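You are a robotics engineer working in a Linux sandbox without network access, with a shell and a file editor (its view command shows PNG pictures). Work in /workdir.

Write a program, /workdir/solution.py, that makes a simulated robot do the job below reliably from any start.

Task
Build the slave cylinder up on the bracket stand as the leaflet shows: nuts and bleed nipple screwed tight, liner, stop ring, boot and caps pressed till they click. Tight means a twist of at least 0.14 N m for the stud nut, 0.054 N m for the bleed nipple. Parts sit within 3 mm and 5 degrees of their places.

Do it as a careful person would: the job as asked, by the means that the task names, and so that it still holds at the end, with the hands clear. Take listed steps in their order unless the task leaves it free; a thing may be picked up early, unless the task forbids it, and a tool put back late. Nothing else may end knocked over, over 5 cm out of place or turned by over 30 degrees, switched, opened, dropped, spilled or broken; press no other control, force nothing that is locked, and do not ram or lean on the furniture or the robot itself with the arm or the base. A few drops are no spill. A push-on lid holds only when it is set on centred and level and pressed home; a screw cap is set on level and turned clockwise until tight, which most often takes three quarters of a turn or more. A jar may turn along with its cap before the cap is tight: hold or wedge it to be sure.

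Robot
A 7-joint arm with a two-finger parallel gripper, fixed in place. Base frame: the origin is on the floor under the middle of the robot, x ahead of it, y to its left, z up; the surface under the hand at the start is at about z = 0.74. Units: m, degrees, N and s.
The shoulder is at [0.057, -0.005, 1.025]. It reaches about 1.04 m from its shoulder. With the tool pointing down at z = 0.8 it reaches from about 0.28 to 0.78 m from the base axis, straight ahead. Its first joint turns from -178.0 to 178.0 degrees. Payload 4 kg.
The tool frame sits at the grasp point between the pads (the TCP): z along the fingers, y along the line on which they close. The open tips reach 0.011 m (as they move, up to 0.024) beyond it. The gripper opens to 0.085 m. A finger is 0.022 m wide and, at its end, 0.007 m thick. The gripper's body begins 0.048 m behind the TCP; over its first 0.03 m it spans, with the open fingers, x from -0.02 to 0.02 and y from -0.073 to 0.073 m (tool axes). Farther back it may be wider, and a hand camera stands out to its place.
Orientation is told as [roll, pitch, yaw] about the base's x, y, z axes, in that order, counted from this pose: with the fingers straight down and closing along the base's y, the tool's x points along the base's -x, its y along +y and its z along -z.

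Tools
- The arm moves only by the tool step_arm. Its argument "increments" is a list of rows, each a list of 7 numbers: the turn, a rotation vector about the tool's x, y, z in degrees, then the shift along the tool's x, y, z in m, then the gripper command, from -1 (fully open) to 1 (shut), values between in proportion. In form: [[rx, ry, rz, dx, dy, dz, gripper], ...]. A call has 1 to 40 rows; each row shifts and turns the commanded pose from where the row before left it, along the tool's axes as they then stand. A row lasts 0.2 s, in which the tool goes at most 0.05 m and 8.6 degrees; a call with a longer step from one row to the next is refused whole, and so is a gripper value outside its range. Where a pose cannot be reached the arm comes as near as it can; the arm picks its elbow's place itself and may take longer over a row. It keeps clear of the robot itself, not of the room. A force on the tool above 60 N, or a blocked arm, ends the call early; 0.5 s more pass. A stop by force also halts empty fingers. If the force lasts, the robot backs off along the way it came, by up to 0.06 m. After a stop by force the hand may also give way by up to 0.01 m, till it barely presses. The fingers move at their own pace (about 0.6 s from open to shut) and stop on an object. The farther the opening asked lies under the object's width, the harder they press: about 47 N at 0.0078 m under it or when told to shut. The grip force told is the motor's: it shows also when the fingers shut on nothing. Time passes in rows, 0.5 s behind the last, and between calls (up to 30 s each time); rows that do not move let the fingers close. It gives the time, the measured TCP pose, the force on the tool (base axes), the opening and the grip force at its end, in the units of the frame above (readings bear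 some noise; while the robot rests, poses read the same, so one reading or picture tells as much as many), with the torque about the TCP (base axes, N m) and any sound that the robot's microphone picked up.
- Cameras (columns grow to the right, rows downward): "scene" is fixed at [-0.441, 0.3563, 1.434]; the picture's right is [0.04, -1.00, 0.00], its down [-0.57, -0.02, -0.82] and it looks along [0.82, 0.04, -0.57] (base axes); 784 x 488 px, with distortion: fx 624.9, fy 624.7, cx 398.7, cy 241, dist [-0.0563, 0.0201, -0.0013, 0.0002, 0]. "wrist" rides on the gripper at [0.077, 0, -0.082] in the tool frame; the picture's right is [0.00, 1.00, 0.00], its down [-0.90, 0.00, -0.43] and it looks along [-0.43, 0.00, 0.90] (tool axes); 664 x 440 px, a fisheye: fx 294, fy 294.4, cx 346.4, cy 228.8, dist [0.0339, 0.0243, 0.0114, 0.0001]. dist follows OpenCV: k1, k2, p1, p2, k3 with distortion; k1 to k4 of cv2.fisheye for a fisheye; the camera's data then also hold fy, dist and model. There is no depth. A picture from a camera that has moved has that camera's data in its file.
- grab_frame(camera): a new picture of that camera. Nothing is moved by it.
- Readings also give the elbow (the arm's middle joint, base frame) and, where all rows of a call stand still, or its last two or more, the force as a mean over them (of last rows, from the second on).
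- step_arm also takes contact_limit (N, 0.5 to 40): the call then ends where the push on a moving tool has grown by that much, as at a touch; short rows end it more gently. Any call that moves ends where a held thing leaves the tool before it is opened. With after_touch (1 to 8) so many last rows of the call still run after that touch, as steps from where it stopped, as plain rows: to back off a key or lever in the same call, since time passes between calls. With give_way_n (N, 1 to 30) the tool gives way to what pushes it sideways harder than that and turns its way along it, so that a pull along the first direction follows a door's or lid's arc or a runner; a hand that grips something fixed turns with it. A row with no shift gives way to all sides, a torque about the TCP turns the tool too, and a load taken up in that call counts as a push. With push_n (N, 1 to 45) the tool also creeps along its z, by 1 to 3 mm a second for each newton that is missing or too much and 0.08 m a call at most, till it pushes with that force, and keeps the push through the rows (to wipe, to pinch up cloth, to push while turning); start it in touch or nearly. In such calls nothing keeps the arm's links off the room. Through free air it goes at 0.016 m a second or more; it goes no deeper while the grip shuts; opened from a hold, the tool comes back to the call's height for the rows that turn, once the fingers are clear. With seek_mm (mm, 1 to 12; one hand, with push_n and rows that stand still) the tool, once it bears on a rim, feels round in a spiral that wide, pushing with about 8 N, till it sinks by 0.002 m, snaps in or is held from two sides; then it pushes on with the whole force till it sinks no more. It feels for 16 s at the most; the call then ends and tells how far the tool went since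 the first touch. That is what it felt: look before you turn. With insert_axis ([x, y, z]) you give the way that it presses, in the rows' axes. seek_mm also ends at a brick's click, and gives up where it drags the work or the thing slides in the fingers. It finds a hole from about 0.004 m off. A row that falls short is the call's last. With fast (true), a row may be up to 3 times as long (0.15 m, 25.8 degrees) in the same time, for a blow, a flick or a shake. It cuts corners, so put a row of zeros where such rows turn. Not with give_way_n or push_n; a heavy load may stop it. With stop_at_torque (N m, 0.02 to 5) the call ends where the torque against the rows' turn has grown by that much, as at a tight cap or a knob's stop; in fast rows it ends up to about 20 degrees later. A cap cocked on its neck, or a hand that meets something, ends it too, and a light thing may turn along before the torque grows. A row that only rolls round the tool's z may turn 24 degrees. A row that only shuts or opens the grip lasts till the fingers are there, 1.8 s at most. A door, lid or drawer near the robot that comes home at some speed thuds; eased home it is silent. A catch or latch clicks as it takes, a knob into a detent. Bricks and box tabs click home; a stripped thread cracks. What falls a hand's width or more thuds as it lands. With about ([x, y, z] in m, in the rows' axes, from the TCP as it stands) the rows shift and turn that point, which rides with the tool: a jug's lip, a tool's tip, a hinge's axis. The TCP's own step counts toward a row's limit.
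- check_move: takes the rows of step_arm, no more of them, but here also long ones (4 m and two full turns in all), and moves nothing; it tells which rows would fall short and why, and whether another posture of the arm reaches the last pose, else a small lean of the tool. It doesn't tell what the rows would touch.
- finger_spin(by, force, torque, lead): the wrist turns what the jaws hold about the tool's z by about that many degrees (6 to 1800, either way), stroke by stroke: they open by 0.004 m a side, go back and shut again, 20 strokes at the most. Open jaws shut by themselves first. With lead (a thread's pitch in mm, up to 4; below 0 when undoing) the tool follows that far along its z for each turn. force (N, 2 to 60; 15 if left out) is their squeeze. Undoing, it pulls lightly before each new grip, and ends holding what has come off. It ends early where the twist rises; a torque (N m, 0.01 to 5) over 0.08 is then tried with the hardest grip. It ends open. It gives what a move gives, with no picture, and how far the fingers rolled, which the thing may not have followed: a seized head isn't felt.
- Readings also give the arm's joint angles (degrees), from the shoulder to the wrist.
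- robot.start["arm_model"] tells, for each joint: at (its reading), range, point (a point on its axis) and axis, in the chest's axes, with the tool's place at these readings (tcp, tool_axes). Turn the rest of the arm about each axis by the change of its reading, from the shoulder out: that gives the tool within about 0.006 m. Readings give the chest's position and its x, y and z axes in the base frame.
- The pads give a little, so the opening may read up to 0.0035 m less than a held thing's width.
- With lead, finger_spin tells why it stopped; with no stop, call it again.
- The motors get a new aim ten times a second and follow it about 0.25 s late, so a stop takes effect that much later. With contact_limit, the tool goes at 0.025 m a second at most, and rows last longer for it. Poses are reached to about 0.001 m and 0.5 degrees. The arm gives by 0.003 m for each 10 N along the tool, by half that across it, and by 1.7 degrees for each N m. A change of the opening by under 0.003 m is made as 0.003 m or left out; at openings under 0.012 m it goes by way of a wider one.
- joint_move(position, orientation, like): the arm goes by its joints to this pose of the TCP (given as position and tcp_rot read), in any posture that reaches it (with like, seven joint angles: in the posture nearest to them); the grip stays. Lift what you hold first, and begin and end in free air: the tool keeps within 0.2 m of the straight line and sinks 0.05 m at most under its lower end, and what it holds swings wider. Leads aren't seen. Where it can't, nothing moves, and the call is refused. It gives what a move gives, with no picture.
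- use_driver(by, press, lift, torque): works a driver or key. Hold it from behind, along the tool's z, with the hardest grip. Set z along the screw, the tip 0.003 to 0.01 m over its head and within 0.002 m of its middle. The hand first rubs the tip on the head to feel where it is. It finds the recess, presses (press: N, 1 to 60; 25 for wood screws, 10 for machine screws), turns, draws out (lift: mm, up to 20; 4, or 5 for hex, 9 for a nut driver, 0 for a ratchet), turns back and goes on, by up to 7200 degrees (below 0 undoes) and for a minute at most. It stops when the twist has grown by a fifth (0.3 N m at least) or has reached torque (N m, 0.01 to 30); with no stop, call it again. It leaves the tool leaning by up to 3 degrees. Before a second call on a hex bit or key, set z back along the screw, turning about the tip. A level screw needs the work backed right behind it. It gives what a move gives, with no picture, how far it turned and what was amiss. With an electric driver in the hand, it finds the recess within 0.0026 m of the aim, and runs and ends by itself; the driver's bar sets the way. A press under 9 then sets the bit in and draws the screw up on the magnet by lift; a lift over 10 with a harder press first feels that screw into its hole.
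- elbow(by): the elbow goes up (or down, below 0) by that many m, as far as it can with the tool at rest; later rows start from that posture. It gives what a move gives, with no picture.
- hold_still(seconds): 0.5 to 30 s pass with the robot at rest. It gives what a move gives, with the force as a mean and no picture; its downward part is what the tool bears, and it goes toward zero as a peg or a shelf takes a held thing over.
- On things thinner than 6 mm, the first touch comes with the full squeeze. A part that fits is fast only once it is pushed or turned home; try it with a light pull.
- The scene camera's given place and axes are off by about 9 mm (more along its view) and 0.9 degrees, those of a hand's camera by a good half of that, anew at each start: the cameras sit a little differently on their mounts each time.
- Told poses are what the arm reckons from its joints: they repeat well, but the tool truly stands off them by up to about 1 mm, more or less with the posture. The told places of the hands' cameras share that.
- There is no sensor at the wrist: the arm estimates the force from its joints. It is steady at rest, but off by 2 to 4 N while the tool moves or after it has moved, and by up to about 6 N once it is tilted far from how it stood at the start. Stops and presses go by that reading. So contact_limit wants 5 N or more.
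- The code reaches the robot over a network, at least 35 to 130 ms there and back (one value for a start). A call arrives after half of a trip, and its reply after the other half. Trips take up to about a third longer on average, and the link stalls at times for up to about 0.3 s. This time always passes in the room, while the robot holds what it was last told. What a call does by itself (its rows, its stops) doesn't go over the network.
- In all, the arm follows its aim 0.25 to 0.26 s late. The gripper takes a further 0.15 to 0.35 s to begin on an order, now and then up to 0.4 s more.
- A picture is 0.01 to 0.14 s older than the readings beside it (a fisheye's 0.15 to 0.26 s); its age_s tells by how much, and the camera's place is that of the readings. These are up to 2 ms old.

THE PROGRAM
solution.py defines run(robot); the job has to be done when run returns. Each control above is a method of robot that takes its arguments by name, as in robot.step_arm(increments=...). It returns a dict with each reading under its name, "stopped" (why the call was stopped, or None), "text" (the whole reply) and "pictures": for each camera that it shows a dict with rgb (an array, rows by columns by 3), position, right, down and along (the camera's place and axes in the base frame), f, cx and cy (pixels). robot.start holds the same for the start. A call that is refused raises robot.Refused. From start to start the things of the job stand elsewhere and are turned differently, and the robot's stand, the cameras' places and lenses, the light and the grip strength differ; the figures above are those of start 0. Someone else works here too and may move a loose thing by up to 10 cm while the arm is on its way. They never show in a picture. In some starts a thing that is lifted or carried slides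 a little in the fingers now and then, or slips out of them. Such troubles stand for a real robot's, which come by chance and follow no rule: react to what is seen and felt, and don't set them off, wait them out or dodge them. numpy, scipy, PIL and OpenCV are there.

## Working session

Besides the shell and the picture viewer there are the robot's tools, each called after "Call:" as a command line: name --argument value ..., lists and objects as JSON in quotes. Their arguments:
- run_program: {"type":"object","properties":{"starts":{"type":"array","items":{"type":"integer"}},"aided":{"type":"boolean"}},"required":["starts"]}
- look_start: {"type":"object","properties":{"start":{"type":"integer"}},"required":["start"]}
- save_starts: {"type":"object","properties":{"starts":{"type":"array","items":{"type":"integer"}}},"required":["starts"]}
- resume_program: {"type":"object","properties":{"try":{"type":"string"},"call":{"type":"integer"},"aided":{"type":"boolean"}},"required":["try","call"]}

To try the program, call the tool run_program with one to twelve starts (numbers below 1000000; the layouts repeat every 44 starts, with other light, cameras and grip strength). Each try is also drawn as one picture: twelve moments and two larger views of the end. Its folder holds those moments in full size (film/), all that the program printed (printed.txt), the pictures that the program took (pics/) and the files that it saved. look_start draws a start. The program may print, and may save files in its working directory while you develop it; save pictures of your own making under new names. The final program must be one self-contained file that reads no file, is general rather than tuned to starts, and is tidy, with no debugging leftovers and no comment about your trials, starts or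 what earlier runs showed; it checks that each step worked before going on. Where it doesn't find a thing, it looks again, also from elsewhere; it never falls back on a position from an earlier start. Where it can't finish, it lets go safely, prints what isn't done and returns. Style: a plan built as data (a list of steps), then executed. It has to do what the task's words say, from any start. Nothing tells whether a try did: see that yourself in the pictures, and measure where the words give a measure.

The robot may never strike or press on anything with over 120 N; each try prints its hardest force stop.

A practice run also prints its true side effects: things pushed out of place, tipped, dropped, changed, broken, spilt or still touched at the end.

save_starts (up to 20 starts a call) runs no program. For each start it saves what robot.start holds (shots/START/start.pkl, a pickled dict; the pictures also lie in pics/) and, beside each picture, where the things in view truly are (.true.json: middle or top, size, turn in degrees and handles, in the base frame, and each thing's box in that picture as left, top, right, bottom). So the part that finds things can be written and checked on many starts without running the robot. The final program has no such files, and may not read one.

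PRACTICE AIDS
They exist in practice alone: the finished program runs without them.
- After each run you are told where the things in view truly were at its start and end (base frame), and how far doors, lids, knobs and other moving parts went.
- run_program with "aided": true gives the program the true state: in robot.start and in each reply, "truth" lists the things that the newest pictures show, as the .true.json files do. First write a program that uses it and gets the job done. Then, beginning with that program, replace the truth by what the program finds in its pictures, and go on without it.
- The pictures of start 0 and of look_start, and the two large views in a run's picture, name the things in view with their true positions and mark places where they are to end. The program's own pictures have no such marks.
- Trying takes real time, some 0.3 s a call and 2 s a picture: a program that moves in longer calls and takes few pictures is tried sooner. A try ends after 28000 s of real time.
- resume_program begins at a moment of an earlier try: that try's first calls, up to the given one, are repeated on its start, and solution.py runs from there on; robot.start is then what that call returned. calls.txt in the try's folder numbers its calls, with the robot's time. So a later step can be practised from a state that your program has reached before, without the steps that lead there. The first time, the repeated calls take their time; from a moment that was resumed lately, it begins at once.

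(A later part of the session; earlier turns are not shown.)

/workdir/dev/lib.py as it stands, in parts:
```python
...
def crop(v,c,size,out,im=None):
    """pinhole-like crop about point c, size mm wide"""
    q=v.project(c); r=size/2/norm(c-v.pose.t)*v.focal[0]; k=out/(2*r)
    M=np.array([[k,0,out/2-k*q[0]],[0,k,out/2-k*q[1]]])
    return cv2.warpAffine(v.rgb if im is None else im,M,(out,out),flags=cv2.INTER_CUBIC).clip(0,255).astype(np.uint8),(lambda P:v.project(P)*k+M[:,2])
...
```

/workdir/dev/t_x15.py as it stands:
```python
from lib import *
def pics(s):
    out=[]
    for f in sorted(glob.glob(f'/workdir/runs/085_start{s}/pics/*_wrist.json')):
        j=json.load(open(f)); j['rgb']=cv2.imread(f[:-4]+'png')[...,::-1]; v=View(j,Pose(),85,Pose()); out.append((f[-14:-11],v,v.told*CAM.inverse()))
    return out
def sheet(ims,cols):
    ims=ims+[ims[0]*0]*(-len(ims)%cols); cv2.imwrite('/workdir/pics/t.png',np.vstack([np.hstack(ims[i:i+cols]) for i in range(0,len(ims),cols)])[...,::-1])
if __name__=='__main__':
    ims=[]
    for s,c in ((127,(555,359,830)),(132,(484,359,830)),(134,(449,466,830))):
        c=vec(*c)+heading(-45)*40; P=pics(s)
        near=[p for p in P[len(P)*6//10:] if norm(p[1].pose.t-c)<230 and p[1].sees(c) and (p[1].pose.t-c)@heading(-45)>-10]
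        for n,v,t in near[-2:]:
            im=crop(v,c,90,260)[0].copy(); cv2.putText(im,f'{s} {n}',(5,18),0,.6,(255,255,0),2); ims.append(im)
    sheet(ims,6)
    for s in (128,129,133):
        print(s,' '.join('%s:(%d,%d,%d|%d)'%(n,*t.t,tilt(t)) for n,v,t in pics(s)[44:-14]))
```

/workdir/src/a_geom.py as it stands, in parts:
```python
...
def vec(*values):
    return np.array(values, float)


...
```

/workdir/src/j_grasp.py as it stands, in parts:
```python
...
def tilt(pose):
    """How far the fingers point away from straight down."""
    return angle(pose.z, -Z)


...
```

```bash
cd /workdir; cat src/i_cell.py src/b_arm.py
```

```text
# ---------------------------------------------------------------- getting about and looking

CAMERA = vec(78, 0, -82)
ARM_BASE = prism(Pose(), *SHOULDER[:2], 1080, 50)
SURVEY = ((-210, -60, 220, 180), (-210, -60, 220, 90), (60, -40, 170, 90),
          (300, -20, 220, 90), (400, -60, 220, 0), (300, -130, 220, -50))
SURVEY_AGAIN = ((-300, -110, 170, 130), (-130, -140, 170, 0), (-60, 20, 190, 180), (110, 20, 190, 0), (60, -170, 170, 180),
                (260, -150, 150, 180), (420, -150, 150, 90), (400, 20, 150, 90))
LOOKS = np.array([turn(heading(way) * tilt) @ axes(-Z, heading(side)) for side in range(0, 360, 15)
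                  for tilt, ways in ((0, 1), (12, 8), (24, 12), (36, 12)) for way in range(0, 360, 360 // ways)])


@dataclass(eq=False)
class Part:
    """The part for a step, and what is known of it.

    seen: where it was last. mistaken: where something else was taken for it. barred: directions in which the hand
    did not get to it. sure: it was plain how it lay when it was taken. laid: the pose in which the hand then laid it down.
    handled: the hand has had it, so it may have fallen. misses: how often the jaws have just shut without getting it.
    """
    step: 'Step'
    seen: Sighting = None
    mistaken: list = field(default_factory=list)
    fitted: bool = False
    barred: list = field(default_factory=list)
    sure: bool = False
    laid: Pose = None
    handled: bool = False
    misses: int = 0

    @property
    def kind(self):
        return self.step.kind

    def prisms(self):
        pose, shape = self.seen.pose, self.kind.shape
        foot = pose * Pose(-Z * shape.height / 2)
        if self.kind.blocks and pose.z[2] > .9:
            return [prism(foot, *block) for block in self.kind.blocks]
        rise = abs(pose.z[2])
        run = math.sqrt(max(0, 1 - rise ** 2))
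        frame = Pose(pose.t, axes(Z, pose.z + 1e-6 * X))
        top = shape.height / 2 * rise + shape.radius * run
        return [prism(frame, 0, 0, top, shape.radius * rise, shape.height / 2 * run, shape.radius * (1 - rise))]


class Cell:
    """The robot at the bench, with what it has seen of the bench."""

    def __init__(self, robot, plan):
        self.arm = Arm(robot)
        self.mount, self.wood = Pose(), 0
        self.board = self.stand = self.leaflet = None
        self.held = self.grip = self.hold = self.load = self.origin = None
        self.parts = [Part(step) for step in plan]

    def supports(self):
        return board_prisms(self.board) + stand_prisms(self.stand)

    def prisms(self, *without):
        parts = [part for part in self.parts if part.seen and part not in without]
        return self.supports() + [self.leaflet, ARM_BASE] + [p for part in parts for p in part.prisms()]

    def mounted_edges(self, eye):
        """The edges of the stand, and of the barrel once it is on, that show from eye; all in the stand's frame."""
        points, tangents = stand_edges(eye)
        mounted = [part for part in self.parts if part.fitted]
        screens = stand_prisms(self.stand) + [p for part in mounted for p in part.prisms()]
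        sight = self.stand(points[:, None] + unit(eye - points)[:, None] * np.arange(4, 130, 6)[:, None])
        shown = np.maximum(*distances(sight, screens)).min(0).reshape(len(points), -1).min(1) > -.3
        edges = [(points[shown], tangents[shown])]
        for pose in (self.stand.inverse() * part.seen.pose for part in mounted if part.kind is BARREL):
            points, tangents = BARREL.shape.outline(pose.local(eye))
            shown = pose(points)[:, 2] > BRACKET_TOP
            edges.append((pose(points[shown]), tangents[shown] @ pose.R.T))
        return joined(edges)

    def look(self):
        view = View(self.arm.picture(), self.arm.pose, self.arm.gap, self.mount)
        view.board, view.wood = self.board, self.wood
        return view

    def holding(self):
        return self.arm.squeeze > 1.2 and 2 < self.arm.gap < self.grip.width + 2.5

    def go(self, *goals, **options):
        """Moves through the goals, and goes on where the robot takes a thing for lost that is not."""
        arm = self.arm
        for rest in (goals, *[goals[-1:]] * 3):
            if arm.move(*rest, **options):
                return
            if 'left the tool' not in arm.stopped or self.held and not self.holding():
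                break
        raise Trouble(f'a move was stopped: {arm.stopped}')

    def arrives(self, goal, opening=None):
        """Goes to a pose in free air, directly or else by way of a pose high over the bench. False if there is no way."""
        high = Pose(vec(*self.stand.t[:2], BOARD_LEVEL + 300), axes(-Z, -self.stand.t * (1, 1, 0)))
        return self.cross(goal, opening) or self.cross(high) and self.cross(goal, opening)

    def travel(self, goal, opening=None):
        if not self.arrives(goal, opening):
            raise Trouble('there is no clear way')

    def cross(self, goal, opening=None):
        """Goes to a pose by the lowest way that clears everything and that the robot accepts. False if there is none."""
        arm, prisms, start = self.arm, self.prisms(), self.arm.aim
        gaps = np.linspace(arm.gap, arm.gap if opening is None else opening, 5)
        arrival = (goal,) if opening is None else (opening, goal)

        def clear(poses, gaps, margin):
            return all(clearance(pose, gap, prisms, self.load) > margin for pose in poses for gap in set(gaps))

        def straight(low, high, gap):
            count = math.ceil(max(norm(high.t - low.t) / 8, angle(high.x, low.x) / 4, angle(high.z, low.z) / 3, 1))
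            margin = min(4, clearance(low, gap, prisms, self.load) - .5)
            return clear((between(low, high, (k + 1) / count) for k in range(count)), [gap], margin)

        if (norm(goal.t - start.t) < 70 and max(angle(goal.x, start.x), angle(goal.z, start.z)) < 20
                and clear([start], gaps, 3) and straight(start, goal, gaps[-1])):
            self.go(*arrival, still=2)
            return True
        for height in BOARD_LEVEL + vec(0, 75, 110, 145, 180, 220, 270, 330):
            up, over = raised(start, height), raised(goal, height)
            if up is None or over is None:
                continue
            first, last = posture(up), posture(over)
            count = math.ceil((abs(last - first) / (2, 2, 3, 3, 5, 5, 10)).max()) + 2
            if (clear(map(tool_pose, np.linspace(first, last, count)), gaps[:1], 18) and clear([over], gaps, 6)
                    and straight(start, up, gaps[0]) and straight(goal, over, gaps[-1])):
                if norm(up.t - start.t) > 1:
                    self.go(up)
                if arm.swing(over):
                    self.go(*arrival, still=2)
                    return True
                start = arm.aim
        return False

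    def viewpoint(self, target, side=None, standoff=55., past=()):
        """A tool pose that shows the target from near, the camera toward side if that is given; None if it is hidden."""
        options, prisms, screens = [], self.prisms(), self.prisms(*past)
        tilts = np.degrees(np.arccos(np.minimum(1, -LOOKS[:, 2, 2])))
        toward = unit(LOOKS @ (CAMERA - Z * standoff))
        costs = tilts / 25 + np.arccos(np.clip(LOOKS[:, :, 0] @ self.arm.aim.x, -1, 1)) / 3
        if side is not None:
            costs += 5 * np.arccos(np.clip(toward @ unit(side), -1, 1))
        for farther in (0, 20, 45, 80, 130, 200):
            options += [(cost + farther / 25, R, standoff + farther) for cost, R in zip(costs, LOOKS)]
        for _, R, distance in sorted(options, key=lambda option: option[0]):
            pose = Pose(target - R[:, 2] * distance, R)
            if (posture(pose) is not None and in_sight(pose(CAMERA), target, screens)
                    and clearance(pose, WIDE, prisms, self.load) > 12):
                return pose
        return None

    def look_down(self, frame, x, y, height, side):
        """A picture from high above a place of the frame, the camera toward side."""
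        pose = raised(Pose(frame((x, y, height)), axes(-Z, frame.R @ heading(side))), 0)
        if pose is None:
            pose = raised(Pose(frame((x, y, height)), axes(-Z, frame.R @ heading(side / 2))), 0)
        if self.leaflet:
            self.travel(pose, WIDE if self.load is None else None)
        elif self.arm.swing(pose):
            self.go(WIDE, pose)
        else:
            raise Trouble('there is no way to a view of the bench')
        return self.look()

    def survey(self):
        """Finds the stand, calibrates the camera on board and stand, and looks for all parts."""
        arm = self.arm
        stand, _ = locate_stand(View(arm.reply['pictures']['wrist'], arm.pose, arm.gap, self.mount))
        for attempt in range(6):
            side = min((0, 180), key=lambda b: angle(stand.R @ heading(b), arm.pose.x))
            view = self.look_down(stand, 30, -60, 280, side)
            expected, (stand, share) = stand, locate_stand(view)
            if share > .15 and norm(stand.t - expected.t) < 40:
                break
            if share < .1:
                stand = Pose((*heading(50 - 50 * (attempt % 3))[:2] * 550, BOARD_LEVEL), turn(Z * (-40 - 50 * (attempt % 3))))
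        else:
            raise Trouble('the stand is not to be seen')
        views = [view] + [self.look_down(stand, *place) for place in SURVEY]
        self.mount, self.board, self.stand = calibrate(views, self.mount, None, stand)
        if min(match(views, board_edges, self.board), match(views, stand_edges, self.stand)) < .45:
            raise Trouble('board and stand do not fit their outlines')
        self.wood = wood_colour(views, self.board)
        for view in views:
            view.board, view.wood = self.board, self.wood
        self.leaflet = locate_leaflet(views, self.board)
        for part in sorted(self.parts, key=lambda part: PLAINEST_FIRST.index(part.kind)):
            part.seen = self.search(part, views)

    def move_stand(self, stand):
        for part in self.parts:
            if part.fitted:
                part.seen.pose = stand * self.stand.inverse() * part.seen.pose
        self.stand = stand

    def find_stand(self):
        """Looks for the stand anew from high above."""
        for side in (0, 180, 90, -90):
            view = self.look_down(self.stand, 30, -60, 280, side)
            stand = sought(view, self.mounted_edges, locate_stand(view)[0], 15)
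            if match([view], self.mounted_edges, stand) > .4:
                return self.move_stand(stand + Z * (self.board.t[2] - stand.t[2]))
        raise Trouble('the stand is not to be seen')

    def search(self, part, views):
        """The best sighting of the part in the views, on a holder or else anywhere, at a place that no other part takes."""
        kind, supports, found = part.kind, self.supports(), []
        taken = [p for other in self.parts if other is not part and other.seen for p in other.prisms()] + [self.leaflet]

        def free(place):
            return np.maximum(*distances(place, taken)).min() > -1 and all(norm((place - old)[:2]) > 15 for old in part.mistaken)

        def leads(patch):
            peaks = colour_peaks(kind, patch, views, self.board, supports, 14)
            if part.handled:
                low = colour_peaks(kind, patch, views, self.board, beneath(supports, BOARD_LEVEL), 14)
                peaks += [peak for peak in low if all(norm(peak[0] - other[0]) > 4 for other in peaks)]
            peaks = sorted((peak for peak in peaks if free(peak[0] - 3 * Z)), key=lambda peak: -peak[1])
            peaks = peaks[:20 if kind.shape.radius < 10 else 7]
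            return [(10, *peak) for peak in peaks] + [(10 + kind.shape.height / 3, *peak) for peak in peaks[:1]]

        def examined(place, reach):
            showing = sorted((view for view in views if view.sees(place)), key=lambda view: norm(view.pose.t - place))
            showing = [view for view in showing if not part.handled or in_sight(view.pose.t, place, supports + taken)] or showing
            return showing and examine(kind, showing[:3], place, reach, supports, None, part.handled)

        for place in (self.board(holder) + Z * kind.shape.height / 2 for holder in kind.holders):
            seen = free(place) and examined(place, 3)
            if seen and seen.quality > kind.plain and norm(seen.pose.t - place) < 2.5:
                return seen
        places, enough = leads(kind.patch), 2 * kind.plain + .05
        if kind is ROD and part.handled:  # it has most likely toppled
            places, enough = [(35, *lead[1:]) for lead in leads((0, 4, 6))[:3]] + places, .45
        for reach, peak, colour in places:
            seen = examined(peak, reach)
            if seen and seen.quality > kind.plain - .1 and (not part.handled or free(seen.pose.t)):
                found.append((seen.quality + 2 * colour + min(1, seen.score / 50), seen))
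                if seen.quality > enough and seen.score > 25:
                    break
        return max(found, key=lambda pair: pair[0], default=(0, None))[1]

    def find(self, part):
        """Looks for a part: around its last place, then all over the bench from two sets of viewpoints."""
        rounds = [SURVEY, SURVEY_AGAIN]
        if part.seen:
            x, y, _ = self.board.local(part.seen.pose.t)
            rounds.insert(0, [(x, min(y, 0), 150, side) for side in (0, 90, 180)])
        part.seen = None
        for places in rounds:
            views = [self.look_down(self.board, *place) for place in places]
            part.seen = self.search(part, views)
            if part.seen:
                return
        part.mistaken = []
        raise Lost(f'the {part.kind.name} is not to be seen')

    def inspect(self, part):
        """Looks at a part from near, and from more sides till it is plain how it rests. False if it is not there."""
        kind, views, seen = part.kind, [], None
        along = unit(part.seen.pose.z * (1, 1, 0) + 1e-3 * self.arm.aim.x)
        first = None if part.seen.attitude == 'standing' else along + Z
        for side in (first, Z - along, np.cross(along, Z) + Z / 2, np.cross(Z, along) + Z / 2):
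            top = part.seen.pose.t + Z * max(0, kind.shape.height / 2 - 15)
            pose = self.viewpoint(top, side, 45, past=[part])
            if pose is None or not self.arrives(pose, WIDE):
                continue
            views.append(self.look())
            seen = examine(kind, views, part.seen.pose.t, 6, self.supports(), part.laid, part.handled)
            if seen.quality >= kind.plain:
                part.seen = seen
                if seen.lead > 10 and (len(views) > 1 or seen.attitude == 'standing' and not on_bracket(seen.pose.t)):
                    break
            elif len(views) > 1 and seen.quality < kind.plain - .15:
                break
        return seen is part.seen

    def locate(self, part):
        """Makes sure where a part is and how it rests."""
        for searched in range(5):
            if part.seen and part.seen.attitude != 'fallen':
                if self.inspect(part):
                    return
                if searched:
                    part.mistaken.append(part.seen.pose.t)
            part.laid = None
            self.find(part)
        raise Lost(f'the {part.kind.name} is not to be made out')


# ---------------------------------------------------------------- arm and hand

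SHOULDER = vec(60, 0, 1024.8)
UPPER_ARM, FOREARM, WRIST_TO_TCP = 420.8, 314.3, 309.5
JOINT_LIMITS = vec(172, 122, 172, 141, 172, 114, 172)
FINGERS_DOWN = np.diag([-1., 1, -1])
WIDE = 85.


def tip_reach(gap):
    """How far the finger tips stand beyond the TCP at this opening."""
    return 57.15 * math.sqrt(1 - (gap / 114.3 - .1028) ** 2) - 33.2


def joint_angles(pose, swivel=0.):
    """The joint angles for a tool pose, the elbow that far from its top place; None out of reach."""
    wrist = pose.t - WRIST_TO_TCP * pose.z - SHOULDER
    span = norm(wrist)
    bend = (span ** 2 - UPPER_ARM ** 2 - FOREARM ** 2) / (2 * UPPER_ARM * FOREARM)
    if not -1 < bend < .95:
        return None
    along = wrist / span
    up = turn(along * swivel) @ unit(Z - along * along[2])
    lift = math.acos((UPPER_ARM ** 2 + span ** 2 - FOREARM ** 2) / (2 * UPPER_ARM * span))
    upper = along * math.cos(lift) + up * math.sin(lift)
    side = 1 if upper[:2] @ along[:2] > 0 else -1
    q = [bearing(side * upper), side * angle(upper, Z)]
    R = turn(Z * q[0]) @ turn(Y * q[1])
    for link in (wrist - UPPER_ARM * upper, pose.z):
        q += [-bearing(link @ R), angle(link @ R, Z)]
        R = R @ turn(-Z * q[-2]) @ turn(Y * q[-1])
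    q = vec(*q, -bearing(-pose.x @ R))
    return q if (abs(q) < JOINT_LIMITS).all() else None


def posture(pose):
    """The joint angles for a pose with the elbow as high as the joints allow, or None."""
    for swivel in (0, 15, -15, 30, -30):
        q = joint_angles(pose, swivel)
        if q is not None:
            return q
    return None


def tool_pose(q):
    """The tool pose at these joint angles."""
    R, t = np.eye(3), SHOULDER
    for roll, bend, length in zip(q[0:6:2] * (1, -1, -1), q[1:6:2], (UPPER_ARM, FOREARM, WRIST_TO_TCP)):
        R = R @ turn(Z * roll) @ turn(Y * bend)
        t = t + length * R[:, 2]
    return Pose(t, R @ turn(Z * (180 - q[6])))


def hand_blocks(gap):
    """The hand at this opening, as convex blocks of 8 corners each, in the tool frame."""
    tip, inner = tip_reach(gap), gap / 2

    def block(front, back):
        return vec(*[(x, y, z) for z, x0, x1, y0, y1 in (front, back) for x in (x0, x1) for y in (y0, y1)])

    finger = [block((tip, -11, 11, inner, inner + 7), (tip - 38, -11, 11, inner, inner + 7)),
              block((tip - 12, -8, 8, inner + 7, inner + 10), (tip - 38, -8, 8, inner + 7, inner + 14)),
              block((tip - 37, -18, 18, inner + 1, inner + 15), (tip - 52, -19, 19, inner - 4, inner + 32)),
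              block((tip - 50, -19, 19, inner - 4, inner + 32), (-72, -20, 20, 8, 66 + inner / 6))]
    return finger + [b * (1, -1, 1) for b in finger] + [
        block((-48, -20, 20, -20, 20), (-78, -20, 20, -40, 40)),
        block((-78, -38, 38, -68, 68), (-140, -42, 42, -45, 45)),
        block((-70, 58, 100, -24, 24), (-125, 30, 115, -24, 24)),
        block((-140, -75, 75, -50, 50), (-360, -55, 55, -55, 55))]


def grip_order(gap):
    return float(np.clip(1 - 2 * gap / WIDE, -1, 1))


class Arm:
    """Moves the robot and keeps its last readings, the pose it was sent to and the opening asked."""

    def __init__(self, robot):
        self.robot, self.clicked = robot, False
        self.read(robot.start)
        self.aim, self.opening = self.pose, self.gap

    def read(self, reply):
        self.reply = reply
        R = Rotation.from_euler('xyz', reply['tcp_rot'], degrees=True).as_matrix() @ FINGERS_DOWN
        self.pose = Pose(vec(*reply['position']) * 1000, R)
        self.joints = vec(*reply['joint angles'])
        self.force = vec(*reply['ft_force'])
        self.gap, self.squeeze = reply['finger_gap'] * 1000, reply['grasp_force']
        self.stopped = reply['stopped'] or ''
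        self.clicked |= any(sound in (reply.get('heard') or '') for sound in ('snap', 'click'))

    def rows(self, start, goal, opening, step=48., degrees=8.4):
        """The rows of a straight move."""
        spin = Rotation.from_matrix(start.R.T @ goal.R).as_rotvec(degrees=True)
        if norm(spin[:2]) < 1e-3 and norm(goal.t - start.t) < 1:
            degrees = 23.9
        count = max(1, math.ceil(max(norm(goal.t - start.t) / step, norm(spin) / degrees)))
        shift = (goal.t - start.t) / count / 1000
        return [[*(spin / count).tolist(), *(shift @ start.R @ turn(spin * k / count)).tolist(), grip_order(opening)]
                for k in range(count)]

    def move(self, *goals, step=48., still=0, **options):
        """Goes through the goals in turn: a pose is a straight move, a number an opening of the jaws."""
        rows, at = [], self.aim
        for goal in goals:
            if isinstance(goal, Pose):
                rows += self.rows(at, goal, self.opening, step)
                at = goal
            else:
                self.opening = goal
                rows += self.rows(at, at, goal)
        rows += self.rows(at, at, self.opening) * still
        for first in range(0, len(rows), 40):
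            self.read(self.robot.step_arm(increments=rows[first:first + 40], **options))
            if self.stopped:
                at = self.pose
                break
        self.aim = at
        return not self.stopped

    def swing(self, goal, joints=None, halvings=2):
        """Goes to a pose by the joints, which also puts the elbow back on top; in halves where the way is refused.
        False if no way is found."""
        joints = posture(goal) if joints is None else joints
        if joints is None or halvings < 0:
            return False
        rpy = roll_pitch_yaw(goal.R @ FINGERS_DOWN)
        try:
            self.read(self.robot.joint_move(position=(goal.t / 1000).tolist(), orientation=rpy, like=joints.tolist()))
        except self.robot.Refused:
            half = (self.joints + joints) / 2
            return self.swing(tool_pose(half), half, halvings - 1) and self.swing(goal, joints, halvings - 1)
        self.aim = self.pose if self.stopped else goal
        if self.stopped:
            raise Trouble(f'a move was stopped: {self.stopped}')
        return True

    def picture(self):
        return self.robot.grab_frame(camera='wrist')['pictures']['wrist']
```

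```bash
cd /workdir/dev; cat > t_y1.py <<'E'
from t_x15 import *
ims=[]
def add(s,names,c,size):
    for n,v,t in pics(s):
        if n in names:
            im=crop(v,c if c is not None else t.t+t.z*15,size,320)[0].copy(); im=(255*(im/255)**.75).astype(np.uint8); cv2.putText(im,f'{s} {n}',(5,18),0,.6,(255,255,0),2); ims.append(im)
add(142,('132','134','143','151','168','175','189'),None,90)
add(139,('061','072','301','305','310','320'),vec(438,403,820),130)
add(137,('405','434','438','447','489','492','495'),None,80)
sheet(ims,5)
E
python t_y1.py; sed -n 132,152p ../runs/085_start142/calls.txt; sed -n 60,110p ../runs/085_start139/calls.txt | tr '\n' ';'; sed -n 430,495p ../runs/085_start137/calls.txt | tr '\n' ';'
```

```text
132 265.6 s step_arm
133 265.6 s grab_frame
134 266.5 s step_arm
135 269.5 s step_arm
136 270.8 s step_arm
137 272.0 s step_arm
138 273.2 s step_arm
139 276.0 s joint_move
140 277.2 s step_arm
141 277.2 s grab_frame
142 278.7 s step_arm
143 284.1 s step_arm
144 285.3 s step_arm
145 286.0 s step_arm
146 288.2 s step_arm
147 288.3 s grab_frame
148 292.0 s joint_move
149 293.3 s step_arm
150 293.4 s grab_frame
151 296.6 s step_arm
152 296.6 s grab_frame
60 113.2 s step_arm;61 118.9 s step_arm;62 120.3 s step_arm;63 121.3 s step_arm;64 122.0 s step_arm;65 127.3 s joint_move;66 129.1 s step_arm;67 133.9 s step_arm;68 135.3 s step_arm;69 136.7 s step_arm;70 137.6 s step_arm;71 138.6 s step_arm;72 139.5 s step_arm;73 140.5 s step_arm;74 141.5 s step_arm;75 142.5 s step_arm;76 143.5 s step_arm;77 144.9 s step_arm;78 145.9 s step_arm;79 147.1 s step_arm;80 148.5 s step_arm;81 153.7 s step_arm;82 155.0 s step_arm;83 156.4 s step_arm;84 157.3 s step_arm;85 158.3 s step_arm;86 159.3 s step_arm;87 160.2 s step_arm;88 161.2 s step_arm;89 162.2 s step_arm;90 163.1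 s step_arm;91 164.2 s step_arm;92 165.2 s step_arm;93 166.1 s step_arm;94 167.1 s step_arm;95 168.0 s step_arm;96 169.0 s step_arm;97 170.2 s step_arm;98 175.5 s joint_move;99 176.8 s step_arm;100 183.2 s step_arm;101 185.1 s step_arm;102 186.6 s step_arm;103 187.6 s step_arm;104 188.5 s step_arm;105 189.5 s step_arm;106 190.9 s step_arm;107 192.4 s step_arm;108 193.8 s step_arm;109 194.7 s step_arm;110 195.7 s step_arm;430 1120.3 s joint_move;431 1121.7 s step_arm;432 1125.3 s step_arm;433 1126.7 s step_arm;434 1128.0 s step_arm;435 1130.0 s step_arm;436 1130.1 s grab_frame;437 1139.2 s joint_move;438 1140.5 s step_arm;439 1140.6 s grab_frame;440 1153.5 s joint_move;441 1154.9 s step_arm;442 1155.0 s grab_frame;443 1157.5 s step_arm;444 1163.3 s step_arm;445 1165.0 s step_arm;446 1166.0 s step_arm;447 1166.9 s step_arm;448 1167.9 s step_arm;449 1168.9 s step_arm;450 1169.8 s step_arm;451 1170.8 s step_arm;452 1171.8 s step_arm;453 1172.8 s step_arm;454 1173.8 s step_arm;455 1174.7 s step_arm;456 1175.7 s step_arm;457 1176.7 s step_arm;458 1177.7 s step_arm;459 1178.7 s step_arm;460 1179.7 s step_arm;461 1180.7 s step_arm;462 1181.7 s step_arm;463 1183.1 s step_arm;464 1183.9 s step_arm;465 1186.1 s step_arm;466 1189.6 s step_arm;467 1191.0 s step_arm;468 1192.4 s step_arm;469 1193.2 s step_arm;470 1198.3 s joint_move;471 1199.7 s step_arm;472 1203.3 s step_arm;473 1204.7 s step_arm;474 1206.0 s step_arm;475 1208.0 s step_arm;476 1208.1 s grab_frame;477 1217.2 s joint_move;478 1218.5 s step_arm;479 1218.6 s grab_frame;480 1233.7 s joint_move;481 1235.9 s step_arm;482 1241.7 s step_arm;483 1243.2 s step_arm;484 1244.2 s step_arm;485 1245.2 s step_arm;486 1246.2 s step_arm;487 1247.1 s step_arm;488 1248.1 s step_arm;489 1249.1 s step_arm;490 1250.0 s step_arm;491 1251.0 s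 step_arm;492 1252.0 s step_arm;493 1253.0 s step_arm;494 1253.9 s step_arm;495 1254.9 s step_arm;
```

View /workdir/pics/t.png

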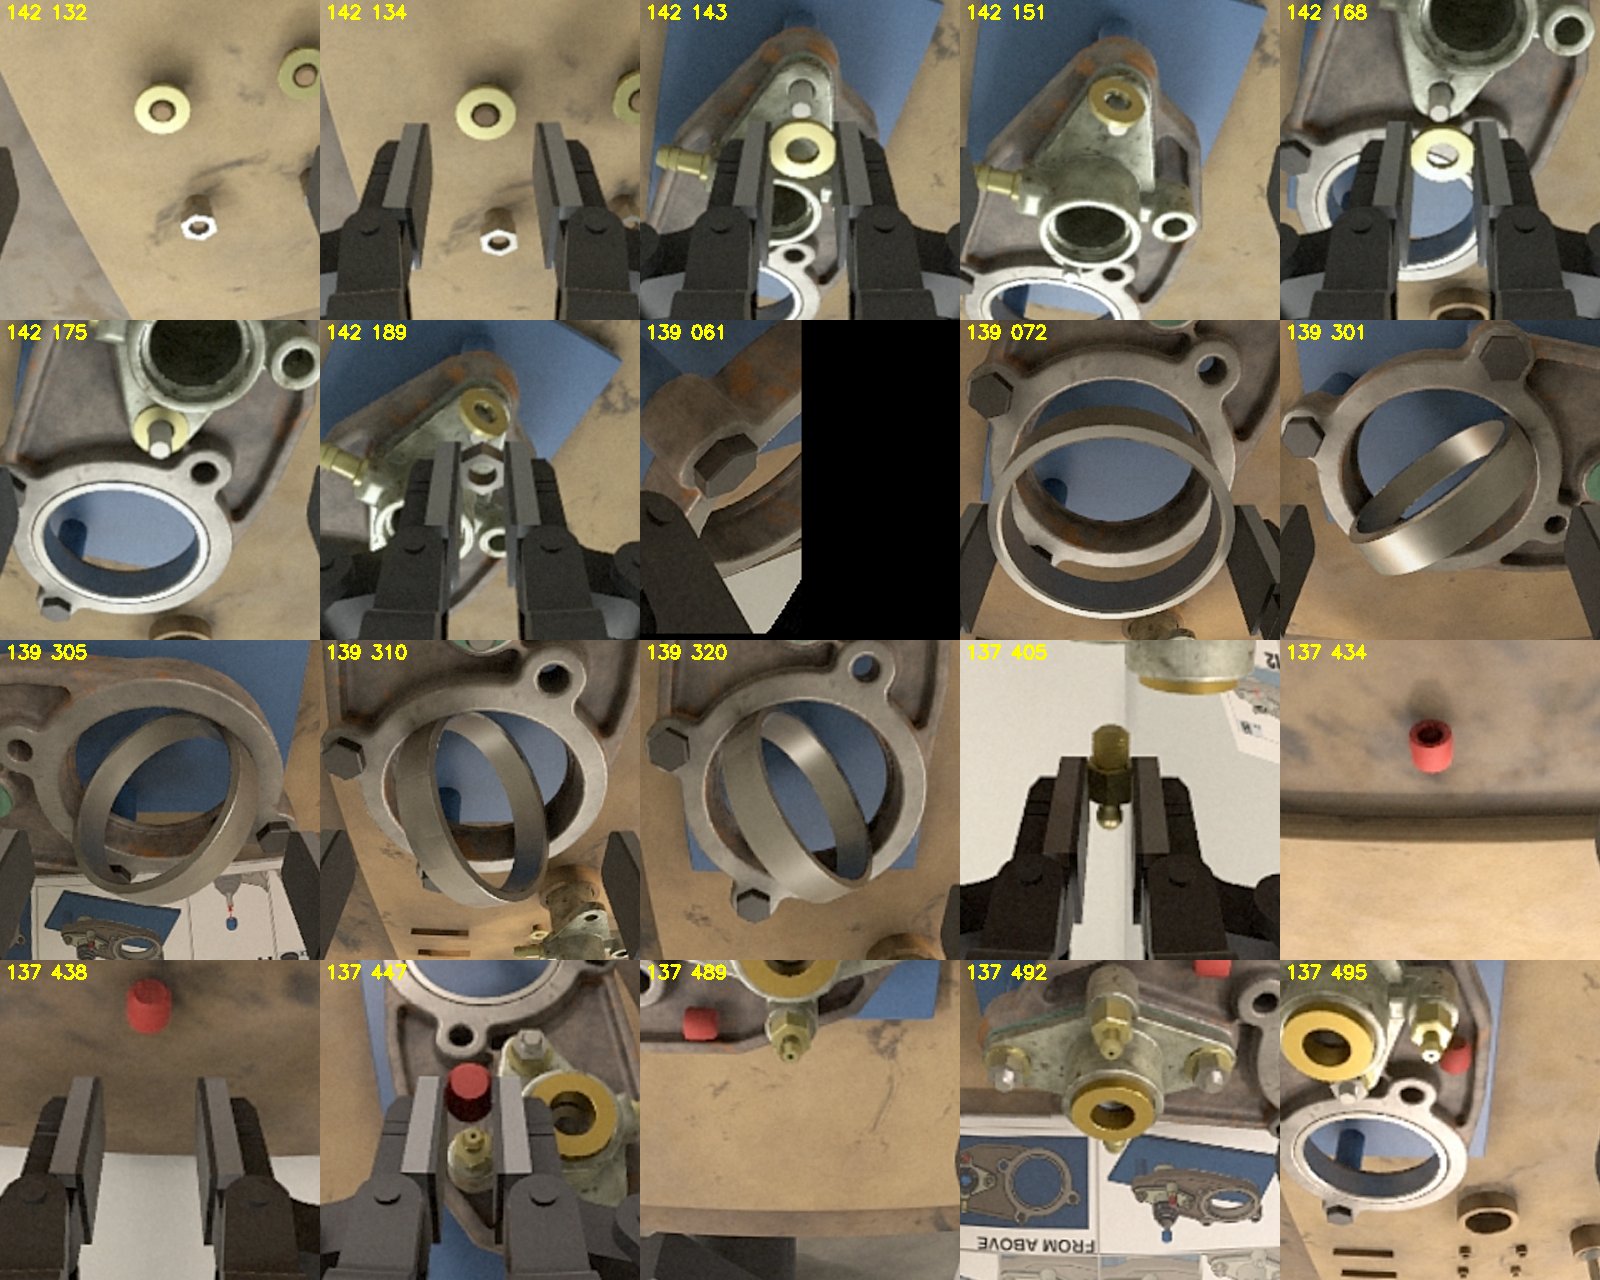

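```bash
cd /workdir/dev; cat > t_y2.py <<'E'
from t_x15 import *
ims=[]
P=pics(128); print(' '.join('%s:(%d,%d,%d|%d)'%(n,*t.t,tilt(t)) for n,v,t in P))
for n,v,t in P[-15:]:
    im=crop(v,t.t+t.z*25,110,320)[0].copy(); im=(255*(im/255)**.6).astype(np.uint8); cv2.putText(im,f'128 {n}',(5,18),0,.6,(255,255,0),2); ims.append(im)
sheet(ims,5)
E
python t_y2.py; ls ../runs/085_start139/film; grep -n grab ../runs/085_start137/calls.txt | sed -n 50,56p; awk '$2>925 && $2<1060' ../runs/085_start137/calls.txt | tr '\n' ';'; echo; sed -n 52,66p ../runs/085_start139/calls.txt | tr '\n' ';'; cat hook.py; grep -h -i "washer.*\(height\|over\)" ../runs/0[67]*/printed.txt | head
```

```text
000:(488,106,1023|0) 004:(441,-82,1031|0) 008:(441,164,972|0) 012:(442,164,972|0) 015:(462,-105,922|0) 019:(481,-345,972|0) 023:(441,-445,971|0) 027:(372,-345,971|0) 031:(532,255,806|0) 035:(533,255,800|0) 045:(495,-135,879|0) 052:(494,-135,867|0) 057:(545,135,805|0) 062:(545,135,799|0) 071:(494,-23,864|0) 102:(495,-24,865|0) 105:(417,135,865|0) 109:(418,134,875|0) 118:(495,-135,930|0) 126:(495,-135,897|0) 130:(432,265,806|0) 133:(432,265,803|0) 142:(495,-177,884|0) 149:(494,-176,875|0) 153:(432,214,807|0) 157:(432,215,803|0) 166:(495,-96,885|0) 173:(494,-97,876|0) 177:(377,264,808|0) 179:(377,264,807|0) 188:(495,-177,882|0) 221:(386,214,807|12) 225:(377,215,807|0) 233:(494,-97,883|0) 264:(519,-442,817|0) 268:(519,-442,827|0) 277:(495,-135,909|0) 288:(511,-262,802|0) 293:(510,-262,803|0) 303:(498,-262,902|0) 306:(498,-262,902|0) 309:(498,-262,902|0) 312:(511,-263,802|0) 317:(512,-263,803|0) 327:(512,-264,802|0) 329:(511,-263,803|0) 340:(494,-136,902|0) 351:(563,-269,811|0) 354:(563,-268,819|0) 363:(494,-135,911|0)
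00_0s.png
01_26s.png
02_61s.png
03_100s.png
04_127s.png
05_162s.png
06_206s.png
07_256s.png
08_321s.png
09_462s.png
10_601s.png
11_760s.png
310:310 818.5 s grab_frame
318:318 830.4 s grab_frame
338:338 859.1 s grab_frame
341:341 867.0 s grab_frame
344:344 877.4 s grab_frame
347:347 887.3 s grab_frame
356:356 908.5 s grab_frame
364 930.7 s joint_move;365 932.3 s step_arm;366 936.5 s step_arm;367 949.7 s step_arm;368 964.9 s step_arm;369 979.1 s step_arm;370 980.6 s step_arm;371 986.1 s finger_spin;372 1000.0 s step_arm;373 1001.7 s step_arm;374 1012.9 s finger_spin;375 1013.9 s step_arm;376 1014.7 s step_arm;377 1020.2 s joint_move;378 1022.8 s step_arm;379 1022.9 s grab_frame;380 1023.8 s step_arm;381 1032.8 s joint_move;382 1034.2 s step_arm;383 1034.2 s grab_frame;384 1038.2 s step_arm;385 1045.7 s joint_move;386 1047.9 s step_arm;387 1048.0 s grab_frame;388 1048.8 s step_arm;389 1052.4 s step_arm;390 1054.0 s step_arm;391 1055.3 s step_arm;392 1056.6 s step_arm;
52 98.4 s step_arm;53 99.6 s step_arm;54 100.8 s step_arm;55 104.3 s joint_move;56 105.5 s step_arm;57 105.5 s grab_frame;58 107.0 s step_arm;59 111.7 s step_arm;60 113.2 s step_arm;61 118.9 s step_arm;62 120.3 s step_arm;63 121.3 s step_arm;64 122.0 s step_arm;65 127.3 s joint_move;66 129.1 s step_arm;
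# ---- dev hook: records pictures and a log
import pickle as _pk, time as _tm, traceback as _tb, copy as _cp
np.set_printoptions(suppress=True,linewidth=200,precision=1)
_TAG=['']; _C=[None]; _N=[0]; _PIC=[0]
_TRUE={'gasket':'flange gasket','liner':'steel liner','barrel':'cylinder barrel','washer':'thick washer','nut':'stud nut','spring':'return spring','cup seal':'cup seal','piston':'cylinder piston','stop ring':'brass stop ring','bleed nipple':'bleed nipple','red cap':'red dust cap','rod':'clutch rod','boot':'rubber boot','blue tip':'blue rod tip'}
def _log(*a):
    with open('log.txt','a') as f: print('%4d %6.0f'%(_N[0],_C[0].arm.reply['t'] if _C[0] else 0),*a,file=f)
def _tip(c):
    a=c.arm; return 'tip %s tilt %.0f gap %.1f sq %.0f F %s %s %s'%(c.stand.local(a.pose((0,0,tip_reach(a.gap)))) if c.stand else '',tilt(a.pose),a.gap,a.squeeze,a.force,(a.stopped or '')[12:40],'')
def _truth(c,kind):
    return ['%s %s %s'%(c.stand.local(vec(*t['centre'])*1000),t['tilt'],t['yaw']) for t in (getattr(c,'truth',None) or []) if t['name']==_TRUE[kind.name]]
_init=Cell.__init__
def _init2(self,robot,plan):
    class P:
        Refused=robot.Refused; start=robot.start
        def __getattr__(s,n):
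            f=getattr(robot,n)
            def g(**k):
                _N[0]+=1
                try: r=f(**k)
                except robot.Refused as e: _log('   ! refused',n,e); _N[0]-=1; raise
                if n!='grab_frame' and (r.get('heard') or (r.get('stopped') and 'changed by as much' not in r['stopped'])): _log('   !',n,r.get('stopped'),r.get('heard'))
                return r
            return g
    _init(self,P(),plan); _C[0]=self
Cell.__init__=_init2
_look=Cell.look
def _look2(self):
    r=self.arm.robot.grab_frame(camera='wrist'); p=dict(r['pictures']['wrist'])
    self.arm.picture=lambda: r['pictures']['wrist']
    v=_look(self); p['rgb']=cv2.imencode('.png',p['rgb'])[1]
    st=dict(mount=(self.mount.t,self.mount.R),wood=self.wood,board=self.board and (self.board.t,self.board.R),stand=self.stand and (self.stand.t,self.stand.R),parts=[(q.kind.name,q.seen and (q.seen.pose.t,q.seen.pose.R,q.seen.attitude),q.fitted) for q in self.parts],hold=self.held and (self.held.kind.name,self.hold.t,self.hold.R))
    with open('data.pkl','ab') as f: _pk.dump(dict(name=_TAG[0],pic=p,t=self.arm.pose.t,R=self.arm.pose.R,gap=self.arm.gap,truth=r.get('truth'),q=self.arm.joints,time=self.arm.reply['t'],state=st,call=_N[0]),f)
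    self.truth=r.get('truth'); _PIC[0]+=1
    return v
Cell.look=_look2
def _save(c):
    pp=lambda p:p and (p.t,p.R)
    _pk.dump(dict(mount=pp(c.mount),board=pp(c.board),stand=pp(c.stand),leaflet=c.leaflet,wood=c.wood,aim=pp(c.arm.aim),opening=c.arm.opening,parts=[(q.seen and (pp(q.seen.pose),q.seen.attitude),q.fitted) for q in c.parts]),open('state%04d.pkl'%_N[0],'wb'))
def _restore(robot,path):
    d=_pk.load(open(path,'rb')); P=lambda p:p and Pose(*p); c=Fitter(robot,PLAN); _N[0]=int(path[-8:-4])
    c.mount,c.board,c.stand,c.leaflet,c.wood,c.arm.aim,c.arm.opening=P(d['mount']),P(d['board']),P(d['stand']),d['leaflet'],d['wood'],P(d['aim']),d['opening']
    for q,(s,seat) in zip(c.parts,d['parts']): q.seen,q.fitted=s and Sighting(P(s[0]),s[1]),seat
    return c
def _wrap(name,info=None):
    f=getattr(Fitter,name)
    def g(self,*a,**k):
        part=a[0] if a and hasattr(a[0],'kind') else None; old=_TAG[0]
        if part: _TAG[0]=f'{name} {part.kind.name}'
        t0=_tm.process_time()
        try: r=f(self,*a,**k)
        except Trouble as e:
            if not getattr(e,'told',0): _log('TROUBLE',_TAG[0],e,'|',_tip(self),'pic',_PIC[0]-1,_truth(self,part.kind) if part and self.stand else ''); e.told=1
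            raise
        finally: _TAG[0]=old
        if name not in('locate','bring','check','check_hold'): _log(name,part.kind.name if part else '',info(self,r,*a) if info else _tip(self),'cpu %.0f'%(_tm.process_time()-t0),'pic',_PIC[0]-1)
        if name in('fit','survey'): _save(self)
        return r
    g.__name__=name; setattr(Fitter,name,g)
def _near(c,part,p):
    T=[t for t in (getattr(c,'truth',None) or []) if t['name']==_TRUE[part.kind.name]]
    if not T: return None,''
    t=min(T,key=lambda t:norm(vec(*t['centre'])*1000-p)); return vec(*t['centre'])*1000-p,t['tilt']
def _seen(c,r,part,*a):
    s=part.seen
    return '%s %s %s tilt %.0f q %.2f lead %.0f err %s %s'%(r,s.attitude,c.stand.local(s.pose.t),angle(s.pose.z,Z),s.quality,s.lead,*_near(c,part,s.pose.t)) if s else 'none'
def _inhand(c):
    if not c.held: return ''
    exp=c.arm.pose*c.hold.inverse(); d,t=_near(c,c.held,exp.t)
    if d is None: return 'INHAND ?'
    d=d-exp.R@{'gasket':vec(0,0,0),'barrel':vec(2,3,0)}.get(c.held.kind.name,Z*0)
    return 'INHAND %s tilt %s/%.0f%s'%(d@c.arm.pose.R,t,angle(exp.z,Z),' SLID' if norm(d)>2.8 or abs(t-angle(exp.z,Z))>4 else '')
def _gr(c,g,part,grip,goal):
    return 'skew%d '%grip.skew+'cost %.1f tilt %.0f->%.0f open %.0f drop %.1f'%(g.cost,tilt(part.seen.pose*g.hold),tilt(g.release*g.hold),g.opening,g.release.t[2]-goal.poses[0].t[2]) if g else None
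for _n,_i in dict(survey=lambda *a:'',find=_seen,inspect=_seen,grasp_for=_gr,take=None,set_in=None,set_down=None,press=None,screw=None,sink=None,check=lambda *a:'',fit=lambda *a:'',free_hand=None,find_stand=lambda c,*a:c.board.local(c.stand.t),lay_anew=lambda *a:'',locate=lambda *a:'',bring=lambda *a:'',
    straighten=lambda c,r,p:r,level=None,nudge=None,check_hold=lambda c,*a:_inhand(c),bear_down=None,height_over_seat=lambda c,r,p,s:'dz %d q %.2f true %s %s'%(*r,*_near(c,p,c.seat(p).t)),push=lambda c,r,*a:'%s short %.1f F %s'%(c.arm.clicked,r,c.arm.force),
    work_in=lambda c,r,g,s,*a:'short %.1f of %.1f '%(c.arm.pose.t[2]-g.t[2],s)+_tip(c),lower=lambda c,r,*a:'short %.1f '%r+_tip(c),take_bearings=lambda c,r,p,v:'%s stand %s match %.2f seat %s %s'%(r,c.board.local(c.stand.t),match([v],c.mounted_edges,c.stand),c.stand.local(c.seat(p).t)-p.step.seat.t,_inhand(c))).items():
    if hasattr(Fitter,_n): _wrap(_n,_i)
SEEN,SUNK=Fitter.check,Fitter.sink
for _s in PLAN: _s.finish=[functools.partial(getattr(Fitter,x.func.__name__),**x.keywords) if hasattr(x,'func') else getattr(Fitter,x.__name__) for x in _s.finish]
def _part(f,kind): return [p for p in f.parts if p.kind is kind][0]
```

View /workdir/pics/t.png

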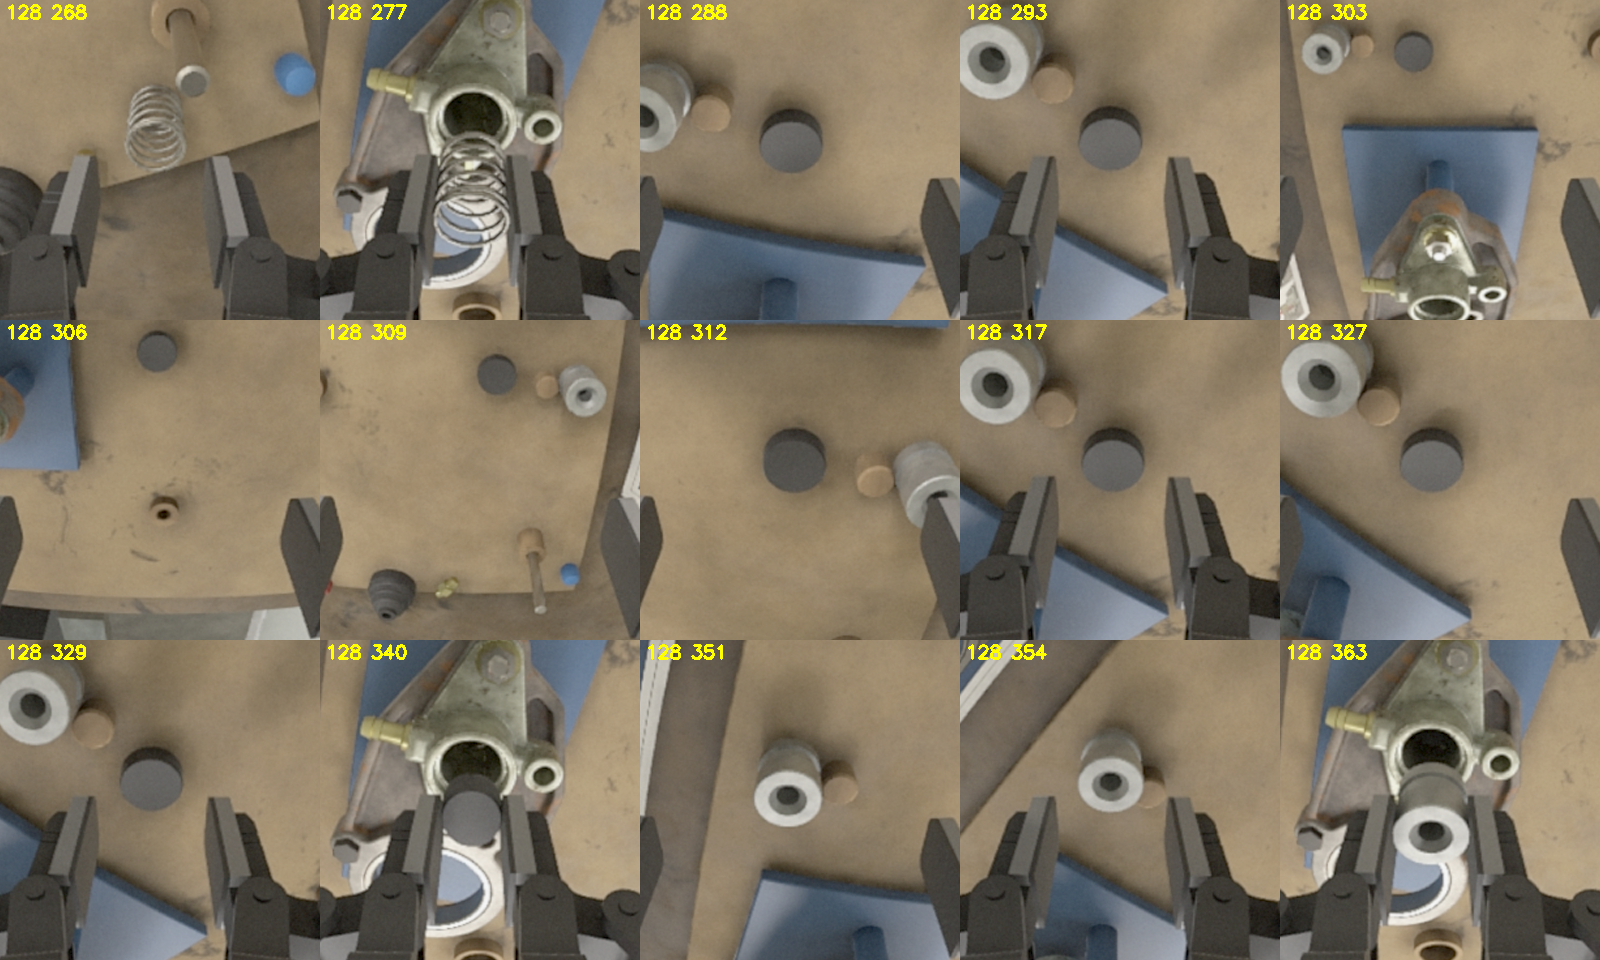

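```bash
cd /workdir/dev; awk '$2>1047 && $2<1122' ../runs/085_start137/calls.txt | tr '\n' ';'; echo; python - <<'E'
import cv2,numpy as np,glob
F=sorted(glob.glob('/workdir/runs/085_start139/film/*.png'))
ims=[cv2.imread(f) for f in F[3:9]]; print(ims[0].shape)
ims=[cv2.resize(i,(780,int(780*i.shape[0]/i.shape[1]))) for i in ims]
cv2.imwrite('/workdir/pics/t.png',np.vstack([np.hstack(ims[i:i+2]) for i in (0,2,4)]))
E
grep -h "height_over_seat washer" ../runs/0[4-8]*/log.txt | awk '{print $6,$8,$10,$11,$12,$13,$14,$15}' | sort -k2 -n | awk 'NR<=25 || NR%12==0'; grep -h "height_over_seat washer" ../runs/0[4-8]*/log.txt | wc -l
```

```text
386 1047.9 s step_arm;387 1048.0 s grab_frame;388 1048.8 s step_arm;389 1052.4 s step_arm;390 1054.0 s step_arm;391 1055.3 s step_arm;392 1056.6 s step_arm;393 1062.0 s joint_move;394 1063.2 s step_arm;395 1063.2 s grab_frame;396 1064.8 s step_arm;397 1069.3 s step_arm;398 1070.8 s step_arm;399 1072.0 s step_arm;400 1073.0 s step_arm;401 1074.2 s step_arm;402 1077.7 s joint_move;403 1079.7 s step_arm;404 1085.7 s step_arm;405 1087.2 s step_arm;406 1088.2 s step_arm;407 1089.1 s step_arm;408 1090.1 s step_arm;409 1091.1 s step_arm;410 1092.1 s step_arm;411 1093.0 s step_arm;412 1094.0 s step_arm;413 1095.0 s step_arm;414 1096.0 s step_arm;415 1097.0 s step_arm;416 1097.9 s step_arm;417 1098.9 s step_arm;418 1099.9 s step_arm;419 1100.9 s step_arm;420 1101.8 s step_arm;421 1102.8 s step_arm;422 1103.8 s step_arm;423 1105.0 s step_arm;424 1105.8 s step_arm;425 1107.8 s step_arm;426 1111.3 s step_arm;427 1112.9 s step_arm;428 1114.3 s step_arm;429 1115.1 s step_arm;430 1120.3 s joint_move;431 1121.7 s step_arm;
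(400, 640, 3)
-2 0.20 [-0.2 0.7 1.4] 0 cpu 0
-2 0.22 [0.6 1.2 1.5] 0 cpu 0
-2 0.26 [-1. 0.1 0.4] 0 cpu 0
-1 0.27 [ 0.2 -1.8 1.2] 0 cpu
0 0.28 [ 0.1 -0.7 0.6] 0 cpu
1 0.36 [ 1.7 -0.5 1.3] 0 cpu
1 0.38 [0.3 0.2 1. ] 0 cpu
2 0.38 [0.2 0.2 0.6] 0 cpu 0
2 0.39 [-0.6 -1. 0.4] 0 cpu 0
-1 0.41 [1.6 0.6 0.1] 0 cpu 0
0 0.41 [1.5 1. 0.5] 0 cpu 0
1 0.41 [0.3 0.9 0.7] 0 cpu 0
2 0.41 [ 1.4 -0.9 1. ] 0
-2 0.42 [ 0.8 -1.2 1.1] 0 cpu
1 0.42 [ 0.9 -0.2 0.4] 0 cpu
1 0.42 [ 1.4 -0.1 0.8] 0 cpu
-1 0.43 [ 1.3 -2. 0.1] 0 cpu
0 0.43 [0.6 0.5 0.4] 0 cpu 0
1 0.43 [ 0. -0.2 0.3] 0 cpu
1 0.43 [ 1. -0.8 0.1] 0 cpu
2 0.43 [0.4 0.8 1. ] 0 cpu
1 0.44 [-0.1 -0.6 0.4] 0 cpu 0
1 0.44 [0.3 0.7 0.1] 0 cpu 0
1 0.44 [1.4 0.4 0.7] 0 cpu 0
-2 0.45 [1. 0.3 0.5] 0 cpu 0
0 0.48 [-0.4 -0. 0.6] 0 cpu 0
0 0.50 [-0.3 -0.3 0.4] 0 cpu 0
0 0.53 [ 0.9 -0.6 0.4] 0 cpu
1 0.55 [0.6 0.6 1.1] 0 cpu 0
0 0.57 [1. 0.2 0.3] 0 cpu 0
0 0.59 [ 1.2 -0.6 0.1] 0 cpu
0 0.62 [ 1.4 -0.1 0.5] 0 cpu
-1 0.66 [ 0.6 -1.1 0.1] 0 cpu
131
```

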